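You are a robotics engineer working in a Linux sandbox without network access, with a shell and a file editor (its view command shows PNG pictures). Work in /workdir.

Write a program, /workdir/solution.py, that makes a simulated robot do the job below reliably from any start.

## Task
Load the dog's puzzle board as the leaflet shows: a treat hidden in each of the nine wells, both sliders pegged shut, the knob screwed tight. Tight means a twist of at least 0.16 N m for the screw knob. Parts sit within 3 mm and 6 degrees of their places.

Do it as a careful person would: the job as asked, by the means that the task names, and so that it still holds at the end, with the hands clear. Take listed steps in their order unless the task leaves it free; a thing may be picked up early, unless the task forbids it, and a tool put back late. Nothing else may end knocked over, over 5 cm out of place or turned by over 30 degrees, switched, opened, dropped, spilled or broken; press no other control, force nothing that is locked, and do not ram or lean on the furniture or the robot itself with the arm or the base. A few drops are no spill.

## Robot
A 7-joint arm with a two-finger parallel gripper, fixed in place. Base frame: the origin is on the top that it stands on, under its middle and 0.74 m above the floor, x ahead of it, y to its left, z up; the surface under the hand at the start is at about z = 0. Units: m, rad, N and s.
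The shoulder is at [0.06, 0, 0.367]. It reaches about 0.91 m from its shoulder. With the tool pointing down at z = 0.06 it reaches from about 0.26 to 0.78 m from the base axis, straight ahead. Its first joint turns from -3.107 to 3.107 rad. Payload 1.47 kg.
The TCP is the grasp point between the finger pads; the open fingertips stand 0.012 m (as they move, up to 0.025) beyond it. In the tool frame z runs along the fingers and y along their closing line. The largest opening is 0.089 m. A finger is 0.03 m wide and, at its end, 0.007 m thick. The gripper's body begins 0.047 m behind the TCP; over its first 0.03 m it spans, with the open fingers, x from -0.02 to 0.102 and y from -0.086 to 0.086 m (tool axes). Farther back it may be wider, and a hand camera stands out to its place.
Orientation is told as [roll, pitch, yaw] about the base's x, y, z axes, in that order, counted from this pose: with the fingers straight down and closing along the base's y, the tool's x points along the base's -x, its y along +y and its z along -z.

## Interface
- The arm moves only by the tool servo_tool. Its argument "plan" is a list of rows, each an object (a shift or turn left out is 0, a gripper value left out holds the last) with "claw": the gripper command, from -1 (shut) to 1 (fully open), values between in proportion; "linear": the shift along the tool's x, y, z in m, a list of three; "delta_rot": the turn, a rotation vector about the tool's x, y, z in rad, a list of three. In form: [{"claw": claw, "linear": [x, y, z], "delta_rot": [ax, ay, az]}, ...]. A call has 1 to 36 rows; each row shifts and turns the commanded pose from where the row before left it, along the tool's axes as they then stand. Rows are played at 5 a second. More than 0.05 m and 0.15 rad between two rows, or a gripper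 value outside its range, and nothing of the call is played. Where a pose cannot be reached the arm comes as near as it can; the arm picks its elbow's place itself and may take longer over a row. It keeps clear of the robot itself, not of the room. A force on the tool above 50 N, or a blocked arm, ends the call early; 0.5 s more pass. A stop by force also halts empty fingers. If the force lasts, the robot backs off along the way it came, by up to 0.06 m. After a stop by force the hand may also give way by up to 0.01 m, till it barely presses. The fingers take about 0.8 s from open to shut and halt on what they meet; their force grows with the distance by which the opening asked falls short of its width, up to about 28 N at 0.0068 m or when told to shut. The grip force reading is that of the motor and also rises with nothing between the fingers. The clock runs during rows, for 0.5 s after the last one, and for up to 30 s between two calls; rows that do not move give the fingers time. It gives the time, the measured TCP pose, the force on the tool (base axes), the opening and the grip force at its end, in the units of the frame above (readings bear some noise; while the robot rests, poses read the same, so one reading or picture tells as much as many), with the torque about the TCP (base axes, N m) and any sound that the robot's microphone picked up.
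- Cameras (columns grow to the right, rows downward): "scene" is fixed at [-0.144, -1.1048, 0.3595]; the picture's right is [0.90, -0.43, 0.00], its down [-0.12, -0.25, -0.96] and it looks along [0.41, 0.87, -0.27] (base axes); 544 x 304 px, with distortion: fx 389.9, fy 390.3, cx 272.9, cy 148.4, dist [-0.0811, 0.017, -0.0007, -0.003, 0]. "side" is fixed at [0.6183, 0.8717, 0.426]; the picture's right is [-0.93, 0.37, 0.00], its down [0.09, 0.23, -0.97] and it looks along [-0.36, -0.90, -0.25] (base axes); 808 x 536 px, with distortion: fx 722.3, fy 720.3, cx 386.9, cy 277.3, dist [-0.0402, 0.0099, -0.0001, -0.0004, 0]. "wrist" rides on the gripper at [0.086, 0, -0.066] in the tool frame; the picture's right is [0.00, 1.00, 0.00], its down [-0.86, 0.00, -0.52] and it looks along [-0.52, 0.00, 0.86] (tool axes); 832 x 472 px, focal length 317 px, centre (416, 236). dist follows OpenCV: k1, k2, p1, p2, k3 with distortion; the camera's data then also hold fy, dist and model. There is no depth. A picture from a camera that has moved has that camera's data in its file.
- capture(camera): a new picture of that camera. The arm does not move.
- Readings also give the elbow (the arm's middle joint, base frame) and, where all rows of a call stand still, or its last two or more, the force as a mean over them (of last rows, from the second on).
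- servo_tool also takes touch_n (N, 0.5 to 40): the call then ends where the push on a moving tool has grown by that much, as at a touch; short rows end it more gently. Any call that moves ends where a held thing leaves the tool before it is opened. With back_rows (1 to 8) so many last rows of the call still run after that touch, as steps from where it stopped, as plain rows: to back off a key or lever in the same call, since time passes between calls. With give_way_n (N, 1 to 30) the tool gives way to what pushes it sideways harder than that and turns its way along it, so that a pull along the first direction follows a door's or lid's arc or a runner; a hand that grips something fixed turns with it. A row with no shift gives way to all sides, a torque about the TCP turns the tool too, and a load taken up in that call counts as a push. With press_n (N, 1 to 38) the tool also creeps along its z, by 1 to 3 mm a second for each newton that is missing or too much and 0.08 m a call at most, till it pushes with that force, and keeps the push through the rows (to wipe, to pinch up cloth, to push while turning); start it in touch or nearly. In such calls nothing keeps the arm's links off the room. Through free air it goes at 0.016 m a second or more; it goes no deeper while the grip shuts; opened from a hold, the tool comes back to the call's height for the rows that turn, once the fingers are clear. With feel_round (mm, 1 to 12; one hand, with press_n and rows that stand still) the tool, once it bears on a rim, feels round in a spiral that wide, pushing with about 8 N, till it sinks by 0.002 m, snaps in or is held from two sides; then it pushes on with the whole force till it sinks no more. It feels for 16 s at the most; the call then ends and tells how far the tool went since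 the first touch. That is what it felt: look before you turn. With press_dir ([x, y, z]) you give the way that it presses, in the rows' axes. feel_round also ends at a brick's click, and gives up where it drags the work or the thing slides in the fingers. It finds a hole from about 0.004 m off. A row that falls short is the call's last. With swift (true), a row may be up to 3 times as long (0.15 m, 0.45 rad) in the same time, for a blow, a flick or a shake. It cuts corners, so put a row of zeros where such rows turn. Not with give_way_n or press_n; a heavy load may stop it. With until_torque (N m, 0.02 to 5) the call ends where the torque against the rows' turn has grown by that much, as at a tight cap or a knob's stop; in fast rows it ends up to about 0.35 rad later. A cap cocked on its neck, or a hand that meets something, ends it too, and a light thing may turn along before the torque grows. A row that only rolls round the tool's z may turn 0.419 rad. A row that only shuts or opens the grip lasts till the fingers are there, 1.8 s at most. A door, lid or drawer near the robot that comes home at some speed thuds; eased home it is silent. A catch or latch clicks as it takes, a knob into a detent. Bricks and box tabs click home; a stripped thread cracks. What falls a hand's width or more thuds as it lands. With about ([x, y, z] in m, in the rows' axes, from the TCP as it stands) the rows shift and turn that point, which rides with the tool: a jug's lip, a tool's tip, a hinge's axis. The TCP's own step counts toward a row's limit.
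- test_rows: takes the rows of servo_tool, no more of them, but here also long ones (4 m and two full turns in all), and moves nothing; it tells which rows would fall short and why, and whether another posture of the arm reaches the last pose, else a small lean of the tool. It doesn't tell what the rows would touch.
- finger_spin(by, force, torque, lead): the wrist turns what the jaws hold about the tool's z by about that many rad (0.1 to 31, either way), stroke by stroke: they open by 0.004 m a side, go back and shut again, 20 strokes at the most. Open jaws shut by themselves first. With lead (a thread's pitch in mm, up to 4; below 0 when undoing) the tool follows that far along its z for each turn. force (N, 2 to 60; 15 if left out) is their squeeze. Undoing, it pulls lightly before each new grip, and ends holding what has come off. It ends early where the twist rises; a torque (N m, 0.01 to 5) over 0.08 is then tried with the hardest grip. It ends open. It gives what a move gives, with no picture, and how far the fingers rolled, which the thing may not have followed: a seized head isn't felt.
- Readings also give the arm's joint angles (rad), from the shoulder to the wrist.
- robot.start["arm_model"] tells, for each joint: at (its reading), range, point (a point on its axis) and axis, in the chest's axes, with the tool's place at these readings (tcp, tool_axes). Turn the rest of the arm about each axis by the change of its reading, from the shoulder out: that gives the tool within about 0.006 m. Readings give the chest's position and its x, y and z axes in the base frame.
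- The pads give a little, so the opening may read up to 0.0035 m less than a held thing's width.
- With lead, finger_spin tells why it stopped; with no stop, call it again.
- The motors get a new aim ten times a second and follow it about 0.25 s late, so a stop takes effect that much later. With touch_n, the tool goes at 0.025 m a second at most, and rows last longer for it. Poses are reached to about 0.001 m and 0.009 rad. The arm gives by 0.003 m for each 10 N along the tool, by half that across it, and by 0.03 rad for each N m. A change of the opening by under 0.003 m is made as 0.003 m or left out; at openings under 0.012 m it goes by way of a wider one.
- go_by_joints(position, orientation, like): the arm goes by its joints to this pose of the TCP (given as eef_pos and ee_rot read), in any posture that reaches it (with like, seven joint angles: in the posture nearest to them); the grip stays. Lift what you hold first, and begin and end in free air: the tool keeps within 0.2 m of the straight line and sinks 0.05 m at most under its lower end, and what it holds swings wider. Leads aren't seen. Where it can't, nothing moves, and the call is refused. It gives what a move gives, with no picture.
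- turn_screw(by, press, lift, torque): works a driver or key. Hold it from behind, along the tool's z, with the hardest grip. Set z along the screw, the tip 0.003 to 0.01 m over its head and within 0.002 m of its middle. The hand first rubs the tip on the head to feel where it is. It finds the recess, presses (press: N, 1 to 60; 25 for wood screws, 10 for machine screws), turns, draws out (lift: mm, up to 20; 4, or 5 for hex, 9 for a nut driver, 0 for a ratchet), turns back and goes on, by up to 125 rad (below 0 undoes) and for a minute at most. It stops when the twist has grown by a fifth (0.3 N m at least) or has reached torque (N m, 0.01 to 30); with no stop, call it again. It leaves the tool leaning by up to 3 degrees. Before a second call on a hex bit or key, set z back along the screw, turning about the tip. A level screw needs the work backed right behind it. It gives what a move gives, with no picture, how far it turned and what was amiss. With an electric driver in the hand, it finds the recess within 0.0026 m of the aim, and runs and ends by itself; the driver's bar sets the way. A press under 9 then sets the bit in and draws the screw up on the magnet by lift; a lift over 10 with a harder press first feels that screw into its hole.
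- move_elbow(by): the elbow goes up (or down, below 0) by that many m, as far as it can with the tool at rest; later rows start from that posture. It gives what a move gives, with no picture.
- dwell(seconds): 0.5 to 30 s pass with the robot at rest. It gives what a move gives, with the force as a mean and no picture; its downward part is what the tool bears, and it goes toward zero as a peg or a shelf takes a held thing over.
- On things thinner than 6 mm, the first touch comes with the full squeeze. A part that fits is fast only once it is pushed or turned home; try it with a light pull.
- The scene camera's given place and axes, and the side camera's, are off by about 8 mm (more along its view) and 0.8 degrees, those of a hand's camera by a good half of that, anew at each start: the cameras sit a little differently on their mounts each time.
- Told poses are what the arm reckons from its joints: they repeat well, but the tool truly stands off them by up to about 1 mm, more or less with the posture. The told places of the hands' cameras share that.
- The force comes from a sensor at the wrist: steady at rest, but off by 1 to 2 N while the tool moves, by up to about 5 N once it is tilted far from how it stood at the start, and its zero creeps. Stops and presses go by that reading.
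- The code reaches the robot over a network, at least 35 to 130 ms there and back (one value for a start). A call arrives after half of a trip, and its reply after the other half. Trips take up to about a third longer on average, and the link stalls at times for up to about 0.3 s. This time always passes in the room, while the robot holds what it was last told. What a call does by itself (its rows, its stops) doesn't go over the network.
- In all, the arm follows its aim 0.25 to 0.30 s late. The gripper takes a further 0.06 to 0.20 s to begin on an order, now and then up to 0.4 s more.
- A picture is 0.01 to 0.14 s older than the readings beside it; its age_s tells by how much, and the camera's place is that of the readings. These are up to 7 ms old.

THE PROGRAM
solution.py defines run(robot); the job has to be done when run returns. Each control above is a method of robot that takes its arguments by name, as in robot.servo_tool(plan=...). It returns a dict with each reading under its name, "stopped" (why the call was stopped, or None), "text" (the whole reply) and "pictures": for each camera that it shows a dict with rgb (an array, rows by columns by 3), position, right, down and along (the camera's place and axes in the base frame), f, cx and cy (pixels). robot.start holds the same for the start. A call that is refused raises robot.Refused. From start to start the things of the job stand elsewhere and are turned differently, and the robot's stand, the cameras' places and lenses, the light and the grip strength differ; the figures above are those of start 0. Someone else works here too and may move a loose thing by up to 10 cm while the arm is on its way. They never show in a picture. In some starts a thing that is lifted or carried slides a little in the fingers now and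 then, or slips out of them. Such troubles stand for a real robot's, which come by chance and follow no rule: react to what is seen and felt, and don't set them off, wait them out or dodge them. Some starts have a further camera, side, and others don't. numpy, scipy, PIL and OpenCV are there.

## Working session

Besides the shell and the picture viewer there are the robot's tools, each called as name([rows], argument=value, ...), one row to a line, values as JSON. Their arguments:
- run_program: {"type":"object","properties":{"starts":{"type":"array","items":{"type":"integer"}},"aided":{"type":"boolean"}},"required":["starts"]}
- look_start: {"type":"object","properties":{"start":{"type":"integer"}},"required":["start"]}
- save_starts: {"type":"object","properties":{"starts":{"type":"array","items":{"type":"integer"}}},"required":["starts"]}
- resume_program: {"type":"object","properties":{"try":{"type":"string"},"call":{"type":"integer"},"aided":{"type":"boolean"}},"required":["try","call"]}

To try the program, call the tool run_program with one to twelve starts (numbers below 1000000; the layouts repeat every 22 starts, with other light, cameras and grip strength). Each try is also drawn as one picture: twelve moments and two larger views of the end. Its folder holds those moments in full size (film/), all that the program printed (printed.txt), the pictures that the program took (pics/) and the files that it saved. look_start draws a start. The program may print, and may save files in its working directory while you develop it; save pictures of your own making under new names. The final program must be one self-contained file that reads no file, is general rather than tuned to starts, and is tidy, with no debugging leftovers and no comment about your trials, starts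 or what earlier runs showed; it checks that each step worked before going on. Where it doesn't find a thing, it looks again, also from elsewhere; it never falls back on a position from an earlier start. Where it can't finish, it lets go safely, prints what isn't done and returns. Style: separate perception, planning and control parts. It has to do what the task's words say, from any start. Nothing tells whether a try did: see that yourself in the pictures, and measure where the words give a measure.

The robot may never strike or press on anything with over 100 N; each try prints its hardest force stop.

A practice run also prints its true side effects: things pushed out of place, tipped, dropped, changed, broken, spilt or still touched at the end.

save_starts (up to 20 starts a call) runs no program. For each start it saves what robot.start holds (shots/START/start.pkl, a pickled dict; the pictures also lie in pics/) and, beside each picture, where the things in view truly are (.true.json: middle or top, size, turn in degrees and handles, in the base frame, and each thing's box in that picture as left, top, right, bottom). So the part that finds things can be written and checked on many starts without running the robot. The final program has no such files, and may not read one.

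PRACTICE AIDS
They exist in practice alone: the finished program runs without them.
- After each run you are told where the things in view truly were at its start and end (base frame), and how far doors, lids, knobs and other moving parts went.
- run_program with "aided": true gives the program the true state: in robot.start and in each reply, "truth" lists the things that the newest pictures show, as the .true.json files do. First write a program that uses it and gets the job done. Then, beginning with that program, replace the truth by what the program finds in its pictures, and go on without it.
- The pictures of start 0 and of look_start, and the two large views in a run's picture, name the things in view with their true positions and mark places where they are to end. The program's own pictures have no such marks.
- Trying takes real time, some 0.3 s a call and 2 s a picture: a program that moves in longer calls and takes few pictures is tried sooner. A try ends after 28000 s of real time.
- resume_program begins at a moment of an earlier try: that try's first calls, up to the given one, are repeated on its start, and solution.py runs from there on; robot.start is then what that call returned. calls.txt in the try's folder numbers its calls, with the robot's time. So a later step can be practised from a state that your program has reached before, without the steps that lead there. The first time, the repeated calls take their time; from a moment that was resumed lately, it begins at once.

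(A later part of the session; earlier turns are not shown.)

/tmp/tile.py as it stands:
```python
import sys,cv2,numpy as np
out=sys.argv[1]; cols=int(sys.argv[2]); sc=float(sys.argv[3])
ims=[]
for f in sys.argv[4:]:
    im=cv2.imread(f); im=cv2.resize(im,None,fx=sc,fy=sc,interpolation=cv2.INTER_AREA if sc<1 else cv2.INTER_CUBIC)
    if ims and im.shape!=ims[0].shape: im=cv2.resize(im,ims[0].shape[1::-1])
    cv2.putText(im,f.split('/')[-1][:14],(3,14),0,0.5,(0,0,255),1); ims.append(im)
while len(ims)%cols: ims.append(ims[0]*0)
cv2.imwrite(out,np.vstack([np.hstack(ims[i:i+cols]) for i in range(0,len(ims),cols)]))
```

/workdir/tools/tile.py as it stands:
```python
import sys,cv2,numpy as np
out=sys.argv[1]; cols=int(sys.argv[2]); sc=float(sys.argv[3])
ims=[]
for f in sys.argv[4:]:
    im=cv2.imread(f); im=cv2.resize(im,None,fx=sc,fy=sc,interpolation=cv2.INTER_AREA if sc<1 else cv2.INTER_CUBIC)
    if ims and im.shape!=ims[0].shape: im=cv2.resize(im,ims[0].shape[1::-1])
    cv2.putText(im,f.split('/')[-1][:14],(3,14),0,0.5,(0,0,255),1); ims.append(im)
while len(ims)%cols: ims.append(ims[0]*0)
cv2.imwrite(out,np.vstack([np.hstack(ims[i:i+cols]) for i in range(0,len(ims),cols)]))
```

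```bash
cd /workdir && cat src/c_view.py src/d_board.py
```

```text
# =============================================================================
# Perception: pictures
# =============================================================================

class View:
    """One picture with its camera. Only the hand's camera has a tool pose and a jaw opening."""

    def __init__(self, picture, opening=None, mount_fix=None):
        self.rgb = np.ascontiguousarray(picture["rgb"])
        self.told = np.eye(4)
        axes = np.c_[picture["right"], picture["down"], picture["along"]]
        self.told[:3, :3] = Rotation.from_matrix(axes).as_matrix()
        self.told[:3, 3] = picture["position"]
        self.pose = self.told if mount_fix is None else self.told @ mount_fix
        self.focal = np.array([picture["f"], picture.get("fy", picture["f"])], float)
        self.centre = np.array([picture["cx"], picture["cy"]], float) - 0.5
        self.radial = np.asarray(picture.get("dist", (0.0, 0.0)), float)[:2]
        self.shape = self.rgb.shape[:2]
        self.smooth = cv2.GaussianBlur(self.rgb.astype(np.float32), (0, 0), 0.7)
        self.hue, self.sat, self.val = cv2.split(cv2.cvtColor(self.smooth, cv2.COLOR_RGB2HSV))
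        self.opening = opening
        self.tool = None if opening is None else self.told @ inverse(CAMERA_MOUNT)
        self.fingers = np.zeros(self.shape, bool)
        if opening is not None:
            self.fingers = self.silhouette([apply(self.tool, h) for h in finger_hulls(opening)],
                                           grow=14 if mount_fix is None else 3)

    @property
    def eye(self):
        return self.pose[:3, 3]

    def project(self, points, pose=None):
        """Pixels of points; those behind the camera land far outside the picture."""
        pose = self.pose if pose is None else pose
        local = (points - pose[:3, 3]) @ pose[:3, :3]
        flat = local[..., :2] / np.maximum(local[..., 2:], 2e-3)
        if self.radial.any():
            r2 = np.minimum((flat ** 2).sum(-1, keepdims=True), 1.5)
            flat = flat * (1 + self.radial[0] * r2 + self.radial[1] * r2 ** 2)
        return flat * self.focal + self.centre

    def on_plane(self, pixels, z):
        """Where the rays through pixels of the hand's camera meet a level plane."""
        flat = (np.asarray(pixels, float) - self.centre) / self.focal
        rays = np.concatenate([flat, np.ones_like(flat[..., :1])], -1) @ self.pose[:3, :3].T
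        return self.eye + rays * ((z - self.eye[2]) / np.minimum(rays[..., 2:], -0.02))

    def inside(self, pixels, margin=1):
        return ((pixels >= margin) & (pixels <= np.array(self.shape[::-1]) - 1 - margin)).all(-1)

    def lookup(self, image, pixels):
        index = np.clip(np.rint(pixels), 0, np.array(self.shape[::-1]) - 1).astype(int)
        return image[index[..., 1], index[..., 0]]

    def silhouette(self, hulls, grow=0):
        """The pixels that these convex bodies cover."""
        mask = np.zeros(self.shape, np.uint8)
        for corners in hulls:
            if ((corners - self.eye) @ self.pose[:3, 2]).max() > 0.01:
                pixels = np.clip(self.project(corners), -2e4, 2e4)
                cv2.fillConvexPoly(mask, cv2.convexHull(np.rint(pixels * 16).astype(np.int32)), 1, shift=4)
        if grow:
            mask = cv2.dilate(mask, np.ones((2 * grow + 1, 2 * grow + 1), np.uint8))
        return mask > 0

    def outline(self, hulls, step=2.5):
        """Points on the outline of a union of convex bodies, with their outward normals in the picture."""
        polygons, found = [], []
        for corners in hulls:
            pixels = self.project(corners)
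            order = cv2.convexHull(pixels.astype(np.float32), returnPoints=False)[:, 0]
            polygons.append((corners[order], pixels[order]))
        for corners, pixels in polygons:
            sides = np.roll(pixels, -1, 0) - pixels
            lengths = np.linalg.norm(sides, axis=1) + 1e-9
            ends = np.cumsum(lengths)
            along = np.arange(step / 2, ends[-1], max(step, ends[-1] / 400))
            side = np.searchsorted(ends, along)
            share = 1 - (ends[side] - along) / lengths[side]
            points = corners[side] + (np.roll(corners, -1, 0) - corners)[side] * share[:, None]
            normals = np.c_[sides[:, 1], -sides[:, 0]][side] / lengths[side, None]
            keep = np.ones(len(points), bool)
            for _, other in polygons:
                if other is not pixels:
                    keep &= polygon_distance(self.project(points), other) > 2
            found.append((points[keep], normals[keep]))
        return np.vstack([f[0] for f in found]), np.vstack([f[1] for f in found])

    def profiles(self, image, pixels, normals, offsets):
        at = pixels[:, None] + normals[:, None] * offsets[None, :, None]
        return map_coordinates(image, [at[..., 1], at[..., 0]], order=1, mode="nearest")


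def polygon_distance(pixels, polygon):
    """About how far pixels lie outside a convex polygon (below zero: inside)."""
    sides = np.roll(polygon, -1, 0) - polygon
    normals = np.c_[sides[:, 1], -sides[:, 0]] / (np.linalg.norm(sides, axis=1)[:, None] + 1e-9)
    return (pixels @ normals.T - (polygon * normals).sum(1)).max(1)


def peak(strength, offsets, allowed=None):
    """For each row, the offset of its highest local maximum and the strength there."""
    left, mid, right = strength[:, :-2], strength[:, 1:-1], strength[:, 2:]
    height = np.where((mid >= left) & (mid > right), mid, 0)
    if allowed is not None:
        height = height * allowed[:, 1:-1]
    rows, best = np.arange(len(mid)), height.argmax(1)
    a, b, c = left[rows, best], mid[rows, best], right[rows, best]
    fraction = np.clip(0.5 * (a - c) / np.minimum(a - 2 * b + c, -1e-6), -0.5, 0.5)
    return offsets[best + 1] + fraction * (offsets[1] - offsets[0]), height[rows, best]


@dataclass
class Edges:
    """Model points, the edges found for them in a view, and how many were looked for."""
    view: View
    points: np.ndarray
    pixels: np.ndarray
    normals: np.ndarray
    sought: int

    def residuals(self, pose, camera=None):
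        return ((self.view.project(apply(pose, self.points), camera) - self.pixels) * self.normals).sum(1)

    def support(self, pose, within=1.0):
        return int((np.abs(self.residuals(pose)) < within).sum())


# =============================================================================
# Perception: the board, the camera's mount and the leaflet
# =============================================================================

def board_rims():
    """Points on the board's rims, and for each the level direction from wood into air."""
    points, away = [], []

    def line(a, b, direction):
        count = int(norm(np.subtract(b, a)) / 0.004)
        points.append(np.linspace((*a, BOARD_TOP), (*b, BOARD_TOP), count + 2)[1:-1])
        away.append(np.tile((*direction, 0.0), (count, 1)))

    def rectangle(x, y, half_x, half_y, sign):
        for s in (-1, 1):
            line((x - half_x, y + s * half_y), (x + half_x, y + s * half_y), (0, sign * s))
            line((x + s * half_x, y - half_y), (x + s * half_x, y + half_y), (sign * s, 0))

    def circle(x, y, radius):
        points.append(ring(radius, BOARD_TOP) + (x, y, 0))
        away.append(-ring(1, 0))

    rectangle(0, 0, *BOARD_HALF, 1)
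    for x, y in MIDDLE_WELLS:
        circle(x, y, 0.0143)
    for x, y in CUP_SEATS:
        circle(x, y, 0.0223)
    for x, y in POCKETS:
        rectangle(x, y, 0.0309, 0.0179, -1)
    for x in CHANNELS:
        line((x - 0.021, CHANNEL_ENDS[0]), (x + 0.021, CHANNEL_ENDS[0]), (0, 1))
        for s in (-1, 1):
            line((x + s * 0.0209, CHANNEL_ENDS[0]), (x + s * 0.0209, 0.0), (-s, 0))
    return np.vstack(points), np.vstack(away)


RIM_POINTS, RIM_AWAY = board_rims()


def board_edges(view, board, reach, hidden=None):
    """Looks for the step from bright wood to something darker near each rim point."""
    world = apply(board, RIM_POINTS)
    pixels = view.project(world)
    tangents = view.project(apply(board, RIM_POINTS + 1e-4 * np.cross(UP, RIM_AWAY))) - pixels
    normals = np.c_[tangents[:, 1], -tangents[:, 0]] / (np.linalg.norm(tangents, axis=1)[:, None] + 1e-12)
    airward = view.project(apply(board, RIM_POINTS + 1e-4 * RIM_AWAY)) - pixels
    normals *= np.sign((normals * airward).sum(1))[:, None]
    blocked = view.fingers if hidden is None else view.fingers | hidden
    seen = view.inside(pixels, reach + 2) & ~view.lookup(blocked, pixels)
    pixels, normals = pixels[seen], normals[seen]
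    offsets = np.arange(-reach - 1.5, reach + 1.6, 0.5)
    red = view.profiles(view.smooth[..., 0], pixels, normals, offsets)
    offset, strength = peak(red[:, :-4] - red[:, 4:], offsets[2:-2])
    good = strength > 9
    return Edges(view, RIM_POINTS[seen][good], (pixels + normals * offset[:, None])[good], normals[good],
                 int(seen.sum()))


def fit_board(view, board, hidden=None, reaches=(8, 4, 2)):
    """The board's pose on the table from one view, and the share of its visible rims that agree."""
    for reach in reaches:
        edges = board_edges(view, board, reach, hidden)
        if len(edges.points) < 30:
            return board, 0.0
        x = robust_fit(lambda x: edges.residuals(board @ flat_pose(x[0], x[1], 0, x[2])),
                       3, reach / 4, (0.02, 0.02, 0.2))
        board = board @ flat_pose(x[0], x[1], 0, x[2])
    return board, edges.support(board, 1.2) / max(edges.sought, 80)


def calibrate(views, board, mount_fix):
    """The correction to the camera's told mount, and the board's pose, that fit all views at once."""
    for reach in (10, 6, 3, 2):
        for view in views:
            view.pose = view.told @ mount_fix
        found = [board_edges(view, board, reach) for view in views]
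        start = np.r_[mount_fix[:3, 3], rotvec(mount_fix)]

        def unpack(x):
            m = start + x[4:]
            return board @ flat_pose(*x[:4]), shift(*m[:3]) @ turn(*m[3:])

        def residuals(x):
            pose, fix = unpack(x)
            return np.concatenate([e.residuals(pose, e.view.told @ fix) for e in found])

        board, mount_fix = unpack(robust_fit(residuals, 10, reach / 4, (0.02, 0.02, 2e-5, 0.1) + (0.005,) * 6))
    agree = [e.support(board @ np.eye(4)) / max(e.sought, 1) for e in found]
    return board, mount_fix, agree


def top_view(view, image, z, cell):
    """An image laid onto a level plane as a map, zero where the camera doesn't see it."""
    xs, ys = np.arange(*WORK_AREA[0], cell), np.arange(*WORK_AREA[1], cell)
    grid = np.stack([*np.meshgrid(xs, ys), np.full((len(ys), len(xs)), z)], -1)
    pixels = view.project(grid)
    seen = view.inside(pixels) & ~view.lookup(view.fingers, pixels)
    return (view.lookup(image, pixels) * seen).astype(np.float32), grid


def is_table(view):
    return (view.hue > 190) & (view.hue < 235) & (view.sat > 0.13) & (view.val > 35)


def is_wood(view):
    return (view.hue > 18) & (view.hue < 56) & (view.sat > 0.24) & (view.sat < 0.7) & (view.val > 50)


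def guess_boards(view, cell=0.005):
    """Poses where a wooden rectangle of the board's size lies on the blue table, the likeliest first."""
    wood, grid = top_view(view, is_wood(view), BOARD_TOP, cell)
    table, _ = top_view(view, is_table(view), BOARD_TOP, cell)
    known, _ = top_view(view, np.ones(view.shape), BOARD_TOP, cell)
    span = np.arange(-46, 47) * cell
    patch = np.stack([*np.meshgrid(span, span), np.zeros((len(span), len(span)))], -1)
    guesses = []
    for yaw in np.arange(0, np.pi, np.pi / 45):
        outside = (np.abs(apply(turn(z=-yaw), patch))[..., :2] - BOARD_HALF).max(-1)
        core, border = (outside < 0).astype(np.float32), ((outside > 0) & (outside < 0.03)).astype(np.float32)
        score = (cv2.filter2D(1.5 * wood - 0.5 * known - table, -1, core / core.sum(), borderType=cv2.BORDER_CONSTANT)
                 + cv2.filter2D(table - 1.5 * wood, -1, border / border.sum(), borderType=cv2.BORDER_CONSTANT))
        best = np.unravel_index(score.argmax(), score.shape)
        guesses.append((float(score[best]), flat_pose(*grid[best][:2], 0, yaw)))
    guesses.sort(key=lambda g: -g[0])
    return [pose for score, pose in guesses[:3] if score > 0.45]


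def find_board(view, hidden=None):
    """The board's pose from a view of the hand's camera, or None."""
    fits = [fit_board(view, pose @ turn(z=flip), hidden, (10, 6, 4, 2))
            for pose in guess_boards(view) for flip in (0, np.pi)]
    if not fits:
        return None
    board, agreement = max(fits, key=lambda f: f[1])
    reverse = fit_board(view, board @ turn(z=np.pi), hidden, (2,))[1]
    return board if agreement > 0.55 and agreement > reverse + 0.1 else None


def is_paper(view):
    pale = (view.sat < 0.24) & ~is_table(view) & (view.val > 0.45 * np.percentile(view.val, 97))
    return cv2.morphologyEx(pale.astype(np.uint8), cv2.MORPH_CLOSE, np.ones((15, 15), np.uint8)) > 0


def find_leaflet(views, board):
    """The pose of the middle of the leaflet's foot, or None. Its face leans back toward its y."""
    across, along = (a.ravel() for a in np.meshgrid(np.linspace(-0.95, 0.95, 9), np.linspace(0.04, 0.96, 6)))
    edge = np.linspace(0.05, 0.95, 9)
    around = np.vstack([np.c_[2 * edge - 1, 0 * edge + z] for z in (-0.04, 1.04)]
                       + [np.c_[0 * edge + x, edge] for x in (-1.05, 1.05)])
    flat = np.vstack([np.c_[across, along], around]) * (LEAFLET_HALF_WIDTH, LEAFLET_LENGTH)
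    points = apply(turn(x=-LEAFLET_LEAN), np.c_[flat[:, 0], 0 * flat[:, 0], flat[:, 1]])
    on_face = np.arange(len(points)) < len(across)
    papers = [is_paper(view) for view in views]

    def scores(trials):
        poses = np.array([board @ flat_pose(x, y, 0, yaw) for x, y, yaw in trials])
        world = points @ poses[:, :3, :3].transpose(0, 2, 1) + poses[:, None, :3, 3]
        total = np.zeros(len(poses))
        for view, paper in zip(views, papers):
            pixels = view.project(world)
            seen, white = view.inside(pixels) & ~view.lookup(view.fingers, pixels), view.lookup(paper, pixels)
            total += (seen * np.where(on_face, np.where(white, 1, -1), np.where(white, -1, 0))).sum(1)
        return total

    best, value = np.array([0.0, 0.24, 0.0]), 0
    for span, counts in (((0.36, 0.18, 0.8), (19, 13, 13)), ((0.05, 0.04, 0.16), (9, 9, 9)), ((0.015, 0.012, 0.04), (7, 7, 7))):
        trials = best + np.array(list(itertools.product(*(np.linspace(-s, s, n) for s, n in zip(span, counts)))))
        total = scores(trials)
        best, value = trials[total >= total.max()].mean(0), total.max()
    return board @ flat_pose(best[0], best[1], 0, best[2]) if value > 0.4 * len(across) else None


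def find_table(views, board, cell=0.01):
    """The outline of the table as far as it was seen, and those points of it that lie on a true edge."""
    maps = [(top_view(v, is_table(v), 0, cell), top_view(v, np.ones(v.shape), 0, cell)[0]) for v in views]
    grid = maps[0][0][1]
    blue, seen = sum(m[0][0] for m in maps) > 0, sum(m[1] for m in maps) > 0
    blue |= BOARD_BODY[0].at(board).distance(grid) < 0.02
    solid = cv2.morphologyEx(blue.astype(np.uint8), cv2.MORPH_OPEN, np.ones((3, 3), np.uint8))
    labels = cv2.connectedComponents(solid)[1]
    table = labels == labels.flat[np.linalg.norm(grid - board[:3, 3], axis=-1).argmin()]
    outline = cv2.convexHull(grid[table][:, :2].astype(np.float32))[:, 0].astype(float)
    surrounded = cv2.erode(seen.astype(np.uint8), np.ones((7, 7), np.uint8)) > 0
    border = grid[table & surrounded][:, :2]
    return outline, border[polygon_distance(border, outline) > -cell]


def find_wall(outline, border, board):
    """The wall along the table's edge behind the board as an obstacle, or None if that edge wasn't seen."""
    best, wall = 15, None
    for yaw in yaw_of(board) + np.linspace(-0.6, 0.6, 49):
        back = np.array([-np.sin(yaw), np.cos(yaw)])
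        depth = (outline @ back).max()
        count = (border @ back > depth - 0.012).sum()
        if count > best:
            best, wall = count, Prism(flat_pose(*(back * (depth + 0.5)), 0, yaw), 3.0, 0.5, 0.0, 2.0)
    return wall
```

```bash
cd /workdir && cat src/g_plan.py src/h_control.py src/i_job.py tools/devtail.py tools/lib.py
```

```text
# =============================================================================
# Planning: reach, clearance, viewpoints and routes
# =============================================================================

MAX_SWIVEL = 2.5
HEADINGS = np.arange(24) * np.pi / 12


def hand_pose(position, heading, lean=0.0, roll=0.0):
    """The tool pointing down with its camera toward heading; a lean above zero swings the fingers that way."""
    return shift(*position) @ turn(z=heading) @ turn(x=np.pi + roll) @ turn(y=lean)


def hand_angles(pose):
    """The heading, lean and roll of hand_pose."""
    heading, roll, lean = Rotation.from_matrix(np.diag([1, -1, -1]) @ pose[:3, :3]).as_euler("ZXY")
    return -heading, lean, roll


def polar(position):
    """Distance and direction of a place from the arm's first axis."""
    dx, dy = position[0] - SHOULDER[0], position[1] - SHOULDER[1]
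    return float(np.hypot(dx, dy)), float(np.arctan2(dy, dx))


def from_polar(radius, azimuth, z):
    return np.array([SHOULDER[0] + radius * np.cos(azimuth), SHOULDER[1] + radius * np.sin(azimuth), z])


def swivel(pose):
    """How far the last joint is turned from the middle of its range, where the camera faces the robot."""
    return wrap(hand_angles(pose)[0] - polar(pose[:3, 3])[1])


def raised(pose, by):
    return shift(z=by) @ pose


def unit(vectors):
    return vectors / (np.linalg.norm(vectors, axis=-1, keepdims=True) + 1e-9)


def arm_chain(poses):
    """The wrist's two points and the elbow for each tool pose, with the elbow up."""
    axis = poses[:, :3, 2]
    flange = poses[:, :3, 3] - 0.2467 * axis
    outward = unit((flange - SHOULDER) * (1, 1, 0))
    wrist = flange - 0.076 * unit(outward - axis * (outward * axis).sum(1, keepdims=True))
    span = np.linalg.norm(wrist - SHOULDER, axis=1, keepdims=True)
    along = np.clip((0.298 ** 2 - 0.351 ** 2 + span ** 2) / (2 * span), -0.298, 0.298)
    toward = unit(wrist - SHOULDER)
    elbow = SHOULDER + toward * along + np.cross(toward, np.cross(UP, outward)) * np.sqrt(0.298 ** 2 - along ** 2)
    return flange, wrist, elbow


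def reach_strain(poses):
    """0 where the arm stands easily, rising to 1 where it is about fully folded or stretched."""
    span = np.linalg.norm(arm_chain(poses)[1] - SHOULDER, axis=1)
    return np.maximum(0, np.maximum((0.150 - span) / 0.047, (span - 0.612) / 0.032))


def hand_balls(opening):
    """The hand as balls (x, y, z, radius) in the tool frame; the fingers' corners are bare points."""
    inner, tip = opening / 2, tip_reach(opening)
    balls = [(0.09, 0, -0.074, 0.025), (0.06, 0, -0.105, 0.014), (-0.043, 0, -0.105, 0.029),
             (0, 0, -0.068, 0.025), (0, 0, -0.15, 0.047), (0, 0, -0.2, 0.05)]
    for s in (-1, 1):
        for x in np.linspace(-0.015, 0.015, 5):
            balls += [(x, s * (inner + y), tip - z, 0) for y, z in ((0, 0), (0.007, 0), (0.0105, 0.014), (0.0105, 0.026))]
        balls += [(x, s * (inner + 0.011), tip - 0.044, 0.013) for x in (-0.008, 0.008)]
        balls += [(0, s * (inner + 0.028), tip - 0.074, 0.018), (0, s * 0.035, -0.068, 0.025),
                  (0, s * 0.022, -0.105, 0.04)]
    return np.array(balls, float)


def clearances(poses, balls, obstacles):
    """For each obstacle and tool pose, the gap to the nearest part of the hand, its load or the forearm."""
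    flange, wrist, elbow = arm_chain(poses)
    links = np.stack([flange, wrist] + [wrist + (elbow - wrist) * s for s in (0.2, 0.4, 0.6, 0.8, 1)], axis=1)
    hand = balls[:, :3] @ poses[:, :3, :3].transpose(0, 2, 1) + poses[:, None, :3, 3]
    gaps = []
    for obstacle in obstacles:
        nearest = (obstacle.distance(hand) - balls[:, 3]).min(1)
        if obstacle.top > 0.15 and obstacle is not ROBOT_COLUMN:
            nearest = np.minimum(nearest, obstacle.distance(links).min(1) - 0.06)
        gaps.append(nearest)
    return np.array(gaps)


def near(obstacles, poses, within=0.2):
    """Leaves out the low obstacles that are far from all these tool poses."""
    return [o for o in obstacles if o.top > 0.09 or o.distance(poses[:, :3, 3]).min() < within]


def pose_cost(poses, balls, obstacles, least_gap):
    """How awkward each tool pose is; infinite where it is out of reach or too near to something."""
    gaps = clearances(poses, balls, near(obstacles, poses))
    strain = reach_strain(poses)
    turned = np.abs([swivel(p) for p in poses])
    cost = 3 * np.exp(-np.maximum(gaps, 0) / 0.005).sum(0) + 2 * strain + 0.15 * turned ** 2
    return np.where((gaps.min(0) > least_gap) & (strain < 1) & (turned < MAX_SWIVEL), cost, np.inf)


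def viewpoints(target, distance, obstacles, current, opening=FULL_OPENING, wish=None):
    """Tool poses whose camera is aimed at the target, the best first. wish adds a cost to each pose."""
    poses, costs = [], []
    for heading, lean in itertools.product(HEADINGS, (-0.3, -0.15, 0.0, 0.2, 0.4, 0.55)):
        pose = hand_pose((0, 0, 0), heading, lean)
        pose = shift(*(target - apply(pose @ CAMERA_MOUNT, (0, 0, distance)))) @ pose
        poses.append(pose)
        costs.append(1.5 * (0.55 - lean) ** 2 + (wish(pose) if wish else 0.3 * abs(swivel(pose) - swivel(current))))
    costs = costs + pose_cost(np.array(poses), hand_balls(opening), obstacles, 0.02)
    return [poses[i] for i in np.argsort(costs) if np.isfinite(costs[i])]


def straight(start, goal, step=0.04, spin=0.12):
    """Poses along a straight line, one for each row, with a gentle start and stop."""
    way, change = goal[:3, 3] - start[:3, 3], rotvec(inverse(start) @ goal)
    return [shift(*(way * s)) @ start @ turn(*(change * s)) for s in shares(max(norm(way) / step, norm(change) / spin))]


def shares(rows):
    count = max(1, int(np.ceil(rows)))
    if rows < 0.4:
        return np.ones(1)
    return np.r_[(np.arange(count) + 0.5) / count, 1.0]


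def sweep(start, goal, bow, timing):
    """Poses from start to goal. bow 0 is a straight line, 1 an arc about the robot, more a wider one."""
    (r0, a0), (r1, a1) = polar(start[:3, 3]), polar(goal[:3, 3])
    first, last = (np.r_[swivel(p), hand_angles(p)[1:]] for p in (start, goal))

    def at(s):
        line = start[:3, 3] + (goal[:3, 3] - start[:3, 3]) * s
        arc = from_polar(r0 + (r1 - r0) * s + 0.3 * max(bow - 1, 0) * s * (1 - s), a0 + (a1 - a0) * s, line[2])
        position = arc if bow else line
        turned, lean, roll = first + (last - first) * np.clip((s - timing[0]) / (timing[1] - timing[0]), 0, 1)
        return hand_pose(position, polar(position)[1] + turned, lean, roll)

    fine = np.linspace(0, 1, 17)
    probes = [at(s) for s in fine]
    steps = [inverse(a) @ b for a, b in zip(probes, probes[1:])]
    effort = np.r_[0, np.cumsum([max(norm(d[:3, 3]) / 0.042, norm(rotvec(d)) / 0.13, 1e-6) for d in steps])]
    return [at(s) for s in np.interp(shares(effort[-1]) * effort[-1], effort, fine)]


def routes(start, goal, balls, obstacles):
    """Clear ways between two tool poses as lists of row poses, low and short ones first."""
    ends = np.array([start, goal])
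    margin = np.minimum(0.012, clearances(ends, balls, obstacles).min(1) - 0.0015)
    strain = max(0.3, reach_strain(ends).max() + 0.1)
    low, high = sorted((start[2, 3], goal[2, 3]))
    heights = [low] + [h for h in high + np.array([0, 0.02, 0.04, 0.07, 0.11, 0.17, 0.25]) if h < max(high + 0.01, 0.46)]
    for allowed, height in itertools.product((strain, 1.0), heights):
        a, b = (raised(p, max(0, height - p[2, 3])) for p in ends)
        for bow, timing in itertools.product((0, 1, 2), ((0, 1), (0, 0.4), (0.6, 1))):
            way = (straight(start, a) if height > start[2, 3] else []) + sweep(a, b, bow, timing)
            way += straight(b, goal) if height > goal[2, 3] else []
            poses = np.array([start] + way)
            poses = np.concatenate([poses, (poses[1:] + poses[:-1]) / 2])
            if reach_strain(poses).max() <= allowed and (clearances(poses, balls, obstacles).min(1) > margin).all():
                yield way


# =============================================================================
# Control: the arm, the jaws and the hand's camera
# =============================================================================

class Setback(Exception):
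    """A step went wrong in a way that another attempt may mend."""


class Arm:
    """Turns poses into the robot's rows and keeps its latest readings."""

    def __init__(self, robot):
        self.robot = robot
        self.mount_fix = None
        self.read(robot.start)
        self.aim = self.tool

    def read(self, reply):
        self.reply = reply
        self.tool = shift(*reply["eef_pos"])
        self.tool[:3, :3] = Rotation.from_euler("xyz", reply["ee_rot"]).as_matrix() @ np.diag([-1.0, 1.0, -1.0])
        self.opening = reply["opening"]
        self.force = np.array(reply["contact_force"], float)
        self.stopped = reply["stopped"]

    def rows(self, poses):
        steps = [inverse(a) @ b for a, b in zip([self.aim] + poses, poses)]
        return [{"linear": step[:3, 3].tolist(), "delta_rot": rotvec(step).tolist()} for step in steps]

    def can_follow(self, poses):
        stride = int(np.ceil(len(poses) / 36))
        return "every row is in reach" in self.robot.test_rows(plan=self.rows(poses[::-stride][::-1]))["text"]

    def follow(self, poses, opening=None, **options):
        """Plays the poses as rows. Tells whether the tool got to the last one unhindered."""
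        for first in range(0, len(poses), 36):
            plan = self.rows(poses[first:first + 36])
            if opening is not None:
                plan[0]["claw"] = float(np.clip(2 * opening / FULL_OPENING - 1, -1, 1))
            self.read(self.robot.servo_tool(plan=plan, **options))
            self.aim = poses[first:first + 36][-1]
            error = inverse(self.aim) @ self.tool
            astray = norm(error[:3, 3]) > 0.004 or norm(rotvec(error)) > 0.03
            if self.stopped or astray or "press_n" in options:
                self.aim = self.tool
            if self.stopped or astray:
                return False
        return True

    def line(self, goal, step=0.04, **options):
        return self.follow(straight(self.aim, goal, step), **options)

    def jaws(self, opening):
        self.follow([self.aim], opening)

    def change_posture(self, goal):
        """Goes to the goal by the joints, ending with the elbow up and the last joint near its middle."""
        angles = Rotation.from_matrix(goal[:3, :3] @ np.diag([-1.0, 1.0, -1.0])).as_euler("xyz")
        like = [polar(goal[:3, 3])[1], -0.3, 0.0, 2.2, 0.0, 1.0, -swivel(goal)]
        self.read(self.robot.go_by_joints(position=goal[:3, 3].tolist(), orientation=angles.tolist(), like=like))
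        self.aim = goal if gap(goal, self.tool) < 0.003 and not self.stopped else self.tool

    def look(self):
        return View(self.robot.capture(camera="wrist")["pictures"]["wrist"], self.opening, self.mount_fix)


# =============================================================================
# The job
# =============================================================================

class Scene:
    """What is known about the table."""

    def __init__(self):
        self.board = self.leaflet = self.wall = self.table = None
        self.things = []

    def obstacles(self, but=None):
        found = [TABLE, ROBOT_PLATE, ROBOT_FOOT, ROBOT_COLUMN]
        found += [] if self.board is None else [body.at(self.board) for body in BOARD_BODY]
        found += [] if self.leaflet is None else [LEAFLET_BODY.at(self.leaflet)]
        found += [] if self.wall is None else [self.wall]
        return found + [body.at(t.pose) for t in self.things if t is not but for body in t.kind.bodies]


class Job:
    def __init__(self, robot):
        self.arm = Arm(robot)
        self.scene = Scene()

    def travel(self, goal, balls=None, obstacles=None, opening=None):
        balls = hand_balls(self.arm.opening) if balls is None else balls
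        obstacles = self.scene.obstacles() if obstacles is None else obstacles
        for way in itertools.islice(routes(self.arm.aim, goal, balls, obstacles), 0, 24, 2):
            if self.arm.can_follow(way):
                if not self.arm.follow(way, opening):
                    raise Setback(f"the arm stopped on its way: {self.arm.stopped}")
                return True
        return False

    def look_at(self, target, distance, wish=None):
        for pose in viewpoints(np.asarray(target, float), distance, self.scene.obstacles(), self.arm.aim, wish=wish)[:6]:
            if self.travel(pose):
                return self.arm.look()
        return None

    def overview(self):
        arm, scene = self.arm, self.scene
        radius, azimuth = polar(arm.tool[:3, 3])
        arm.line(raised(arm.aim, max(0.0, 0.40 - arm.tool[2, 3])))
        arm.change_posture(hand_pose(from_polar(0.42, azimuth, 0.40), azimuth, 0.3))
        views = [arm.look()]
        board = find_board(views[-1])
        for change in (0.5, 1.0, -0.4):
            if board is not None:
                break
            a = azimuth - change * np.sign(azimuth)
            arm.follow(sweep(arm.aim, hand_pose(from_polar(0.42, a, 0.40), a, 0.3), 1, (0, 1)))
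            views.append(arm.look())
            board = find_board(views[-1])
        print('board',board[:2,3],np.degrees(yaw_of(board)),len(views))
        for x in (0.22, -0.22):
            a = polar(apply(board, (x, 0.1, 0)))[1]
            r = np.clip(polar(apply(board, (x, 0.1, 0)))[0], 0.42, 0.55)
            arm.follow(sweep(arm.aim, hand_pose(from_polar(r, a, 0.40), a, 0.4), 1, (0, 1)))
            views.append(arm.look())
        board = next((b for b in map(find_board, views[::-1]) if b is not None), board)
        scene.board = board
        scene.leaflet = find_leaflet(views, board)
        scene.table, border = find_table(views, board)
        scene.wall = find_wall(scene.table, border, board)
        print('leaflet',None if scene.leaflet is None else (scene.leaflet[:2,3],np.degrees(yaw_of(scene.leaflet))),'wall',None if scene.wall is None else (norm(scene.wall.pose[:2,3])-.5,np.degrees(yaw_of(scene.wall.pose))))
        close = []
        for sw, lean in ((-1.6, 0.0), (0.0, 0.0), (0.0, 0.5), (1.6, 0.0)):
            v = self.look_at(apply(board, (0, 0, BOARD_TOP)), 0.25, lambda p: 3 * abs(swivel(p) - sw) + 6 * abs(hand_angles(p)[1] - lean))
            print('cal',arm.reply['joint angles'],arm.tool[:3,3])
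            close += [v] if v else []
        b, fix, agree = calibrate(close, find_board(close[1]) if find_board(close[1]) is not None else board, np.eye(4))
        print(b[:2,3],np.degrees(yaw_of(b)),fix[:3,3]*1e3,rotvec(fix)*1e3,np.round(agree,2))
        arm.mount_fix = fix
        scene.board = b
        for p,d in (((-0.31, 0.03, 0),.3), ((0.30, 0.07, 0),.3), ((0.30, -0.08, 0),.3), ((0.45, 0.0, 0),.3)):
            self.look_at(apply(b, p), d)
            print('view',arm.reply['joint angles'],arm.tool[:3,3])


def run(robot):
    Job(robot).overview()


# ---- development only ----
import pickle as _pickle, time as _time, traceback as _tb
np.set_printoptions(suppress=True, linewidth=200, precision=4)
_run = run
_LOG = []
_look = Arm.look
def _logged_look(self):
    v = _look(self)
    _LOG.append(dict(told=v.told, fix=self.mount_fix, opening=self.opening, focal=v.focal, jpg=cv2.imencode('.png', v.rgb)[1], clock=self.reply['clock'], call=self.robot.n, truth=self.robot.truth,
                     board=getattr(_JOB[0].scene, 'board', None) if _JOB else None))
    return v
Arm.look = _logged_look
_JOB = []
_init = Job.__init__
def _logged_init(self, robot):
    _init(self, robot); _JOB.append(self)
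Job.__init__ = _logged_init
class _Spy:
    def __init__(s, r):
        s.r = r; s.start = r.start; s.Refused = r.Refused; s.n = 0; s.f = open('trace.txt', 'w'); s.truth = None
    def __getattr__(s, name):
        def call(**k):
            s.n += 1
            try: r = getattr(s.r, name)(**k)
            except s.r.Refused as e:
                s.f.write(f'{s.n} {name} REFUSED {e}\n'); s.f.flush(); raise
            s.truth = r.get('truth')
            a = {x: (len(y) if x == 'plan' else y) for x, y in k.items()}
            if 'plan' in k and 'claw' in k['plan'][0]: a['claw'] = round(k['plan'][0]['claw'], 2)
            t = ' | '.join(l for l in r['text'].split('\n') if not l.startswith(('chest', 'elbow', 'joints allow')))
            s.f.write(f"{s.n} {name} {a} -> {'pic %d' % len(_LOG) if name == 'capture' else t}\n"); s.f.flush()
            return r
        return call
def run(robot):
    import builtins
    spy = _Spy(robot); t0 = _time.time(); c0 = _time.process_time()
    def p(*a): builtins.print(f'[{spy.n} p{len(_LOG) - 1}]', *a); spy.f.write('### ' + ' '.join(map(str, a)) + '\n')
    globals()['print'] = p
    try: _run(spy)
    except Exception: builtins.print(_tb.format_exc())
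    finally:
        _pickle.dump(_LOG, open('views.pkl', 'wb'))
        builtins.print('real', round(_time.time() - t0), 'cpu', round(_time.process_time() - c0))
import glob,pickle,json,sys,time
for f in sorted(glob.glob('/workdir/src/*.py')): exec(compile(open(f).read(),f,'exec'))
np.set_printoptions(suppress=True,linewidth=200)
def save(name,im): cv2.imwrite(name,np.ascontiguousarray(im[:,:,::-1]))
def tile(ims,cols):
    ims=list(ims)
    while len(ims)%cols: ims.append(ims[0]*0)
    return np.vstack([np.hstack(ims[i:i+cols]) for i in range(0,len(ims),cols)])
def zoom(view,box,k,pts=(),cols=((0,255,0),(255,0,255),(0,0,255))):
    x0,y0,x1,y1=[int(b) for b in box]
    pad=cv2.copyMakeBorder(view.rgb,300,300,300,300,cv2.BORDER_CONSTANT)
    im=cv2.resize(pad[y0+300:y1+300,x0+300:x1+300],None,fx=k,fy=k,interpolation=cv2.INTER_CUBIC)
    for P,c in zip(pts,cols):
        for u in P: cv2.circle(im,tuple(int(round(a)) for a in np.clip((u-(x0,y0)+.5)*k-.5,-9999,9999)),1,c,-1)
    return im
def load(run,idx=None,fix='own'):
    L=pickle.load(open(run+'/views.pkl','rb'));out=[]
    last=L[-1]['fix']
    for i,d in enumerate(L):
        if idx is not None and i not in idx: out.append(None);continue
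        T=d['told'];v=View(dict(rgb=cv2.imdecode(d['jpg'],1),right=T[:3,0],down=T[:3,1],along=T[:3,2],position=T[:3,3],f=d['focal'][0],cx=416.,cy=236.),d['opening'],d['fix'] if fix=='own' else last)
        v.info=d;out.append(v)
    return out
```

View /workdir/start0/pics/000_side.png

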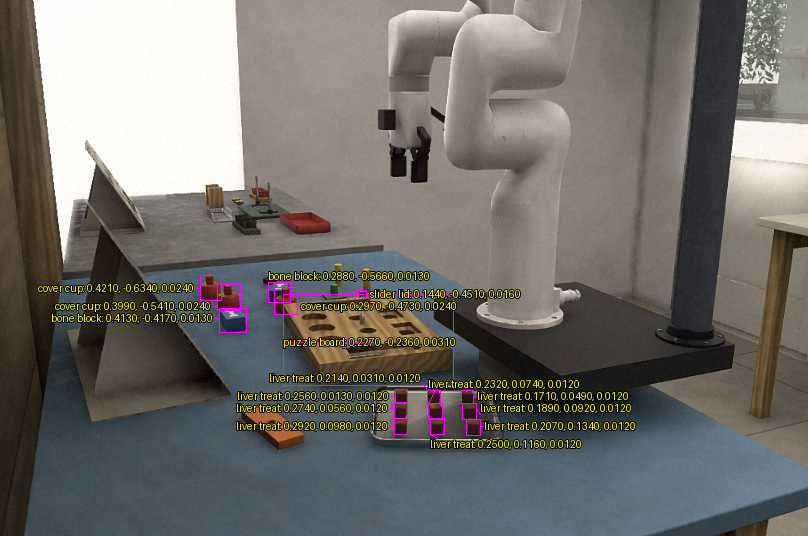

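```bash
cd /workdir && ls runs shots shots/0 shots/0/pics runs/007_start8 runs/007_start8/pics && cat runs/007_start8/printed.txt && cat shots/0/pics/000_scene.true.json | head -c 2500
```

```text
runs:
003_start14
004_start20
005_start1
006_start20
007_start7
007_start8

runs/007_start8:
calls.txt
film
film.png
pics
printed.txt
solution.py
trace.txt
views.pkl

runs/007_start8/pics:
000_scene.json
000_scene.png
000_side.json
000_side.png
000_wrist.json
000_wrist.png
004_wrist.json
004_wrist.png
006_wrist.json
006_wrist.png
009_wrist.json
009_wrist.png
013_wrist.json
013_wrist.png
016_wrist.json
016_wrist.png
020_wrist.json
020_wrist.png
023_wrist.json
023_wrist.png
027_wrist.json
027_wrist.png
030_wrist.json
030_wrist.png
034_wrist.json
034_wrist.png
037_wrist.json
037_wrist.png

shots:
0
1
10
11
12
13
14
15
16
17
18
19
2
20
21
3
4
5
6
7
8
9

shots/0:
pics
start.pkl

shots/0/pics:
000_scene.json
000_scene.png
000_scene.true.json
000_side.json
000_side.png
000_side.true.json
000_wrist.json
000_wrist.png
000_wrist.true.json
[3 p0] board [ 0.2343 -0.1709] -88.78090532441773 1
[7 p2] leaflet (array([ 0.4941, -0.0653]), np.float64(-94.12851141230541)) wall (0.7218936547602111, np.float64(-90.21329981224478))
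[10 p3] cal [-0.757, -0.616, -0.25, 3.019, -0.216, 0.738, 1.815] [ 0.1969 -0.1926  0.1849]
[13 p4] cal [-0.246, -0.426, -0.599, 2.852, -0.372, 0.684, 0.274] [ 0.2651 -0.2013  0.1847]
[16 p5] cal [-0.466, -0.75, -0.497, 3.107, -0.585, 0.588, 0.375] [ 0.2436 -0.18    0.1905]
[19 p6] cal [0.084, -0.792, -0.843, 2.979, -0.744, 0.909, -1.119] [ 0.2551 -0.1333  0.1844]
[19 p6] [ 0.2391 -0.1693] -89.65690201470427 [ 3.0885 -0.9059  8.9531] [  2.5871 -12.1849   6.1706] [0.93 0.98 0.99 0.98]
[22 p7] view [0.899, -0.873, -1.112, 2.979, -0.309, 0.822, -1.559] [0.2772 0.1016 0.1984]
[25 p8] view [0.618, -0.614, -1.906, 2.367, -0.243, 0.312, -0.942] [ 0.2714 -0.4587  0.198 ]
[28 p9] view [0.079, -0.593, -1.723, 2.536, -0.236, 0.3, -1.002] [ 0.1255 -0.4493  0.1983]
[31 p10] view [0.857, -0.747, -2.203, 1.95, -0.284, 0.407, -0.817] [ 0.2065 -0.5986  0.1976]
real 33 cpu 3
{"time_s": 0.0, "things": [{"name": "puzzle board", "centre": [0.227, -0.236, 0.031], "size": [0.32, 0.21, 0.062], "yaw": -94.0, "tilt": 0, "foot_top_z": [0.0, 0.062], "box": [200, 146, 319, 209]}, {"name": "liver treat", "centre": [0.207, 0.134, 0.012], "size": [0.016, 0.016, 0.016], "yaw": -124.0, "tilt": 0, "foot_top_z": [0.004, 0.02]}, {"name": "liver treat", "centre": [0.189, 0.092, 0.012], "size": [0.016, 0.016, 0.016], "yaw": -107.0, "tilt": 0, "foot_top_z": [0.004, 0.02]}, {"name": "liver treat", "centre": [0.171, 0.049, 0.012], "size": [0.016, 0.016, 0.016], "yaw": -113.0, "tilt": 0, "foot_top_z": [0.004, 0.02]}, {"name": "liver treat", "centre": [0.25, 0.116, 0.012], "size": [0.016, 0.016, 0.016], "yaw": -119.0, "tilt": 0, "foot_top_z": [0.004, 0.02]}, {"name": "liver treat", "centre": [0.232, 0.074, 0.012], "size": [0.016, 0.016, 0.016], "yaw": -102.0, "tilt": 0, "foot_top_z": [0.004, 0.02], "box": [215, 141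, 221, 147]}, {"name": "liver treat", "centre": [0.214, 0.031, 0.012], "size": [0.016, 0.016, 0.016], "yaw": -108.0, "tilt": 0, "foot_top_z": [0.004, 0.02], "box": [214, 145, 219, 150]}, {"name": "liver treat", "centre": [0.292, 0.098, 0.012], "size": [0.016, 0.016, 0.016], "yaw": -114.0, "tilt": 0, "foot_top_z": [0.004, 0.02]}, {"name": "liver treat", "centre": [0.274, 0.056, 0.012], "size": [0.016, 0.016, 0.016], "yaw": -120.0, "tilt": 0, "foot_top_z": [0.004, 0.02]}, {"name": "liver treat", "centre": [0.256, 0.013, 0.012], "size": [0.016, 0.016, 0.016], "yaw": -103.0, "tilt": 0, "foot_top_z": [0.004, 0.02]}, {"name": "cover cup", "centre": [0.297, -0.473, 0.024], "size": [0.044, 0.044, 0.048], "yaw": 29.0, "tilt": 0, "foot_top_z": [0.0, 0.048], "box": [315, 190, 337, 216]}, {"name": "cover cup", "centre": [0.399, -0.541, 0.024], "size": [0.044, 0.044, 0.048], "yaw": -9.0, "tilt": 0, "foot_top_z": [0.0, 0.048], "box": [372, 194, 395, 221]}, {"name": "cover cup", "centre": [0.421, -0.634, 0.024], "size": [0.044, 0.044, 0.048], "yaw": 10.0, "tilt": 0, "foot_top_z": [0.0, 0.048], "box": [412, 210, 437, 239]}, {"name": "bone block", "centre": [0.413, -0.417, 0.013], "size": [0.061, 0.035, 0.026], "yaw": -87.0, "tilt": 0, "foot_top_z": [0.0, 0.026], "box": [340, 179, 368, 199]}, {"name": "bone block", "centre": [0.288, -0.566, 0.013], "size": [0.061, 0.035, 0.026], "yaw": -112.0, "tilt": 0, "foot_top_z": [0.0, 0.026], "box": [336, 213, 362, 240]}, {"name": "slider lid", "centre": [0.144, -0.451, 0.016], "size": [0.041, 0.041, 0.031], "yaw": -69.
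```

```bash
cd /workdir && python3 tools/tile.py /tmp/a.png 2 0.9 runs/007_start8/pics/004_wrist.png runs/007_start8/pics/009_wrist.png runs/007_start8/pics/027_wrist.png runs/007_start8/pics/030_wrist.png runs/007_start8/pics/034_wrist.png runs/007_start8/pics/016_wrist.png; ls runs/007_start7/pics/*.png; cat runs/007_start7/printed.txt | tail -5
```

```text
runs/007_start7/pics/000_scene.png
runs/007_start7/pics/000_side.png
runs/007_start7/pics/000_wrist.png
runs/007_start7/pics/004_wrist.png
runs/007_start7/pics/006_wrist.png
runs/007_start7/pics/008_wrist.png
runs/007_start7/pics/011_wrist.png
    print('board',board[:2,3],np.degrees(yaw_of(board)),len(views))
                  ~~~~~^^^^^^
TypeError: 'NoneType' object is not subscriptable

real 13 cpu 2
```

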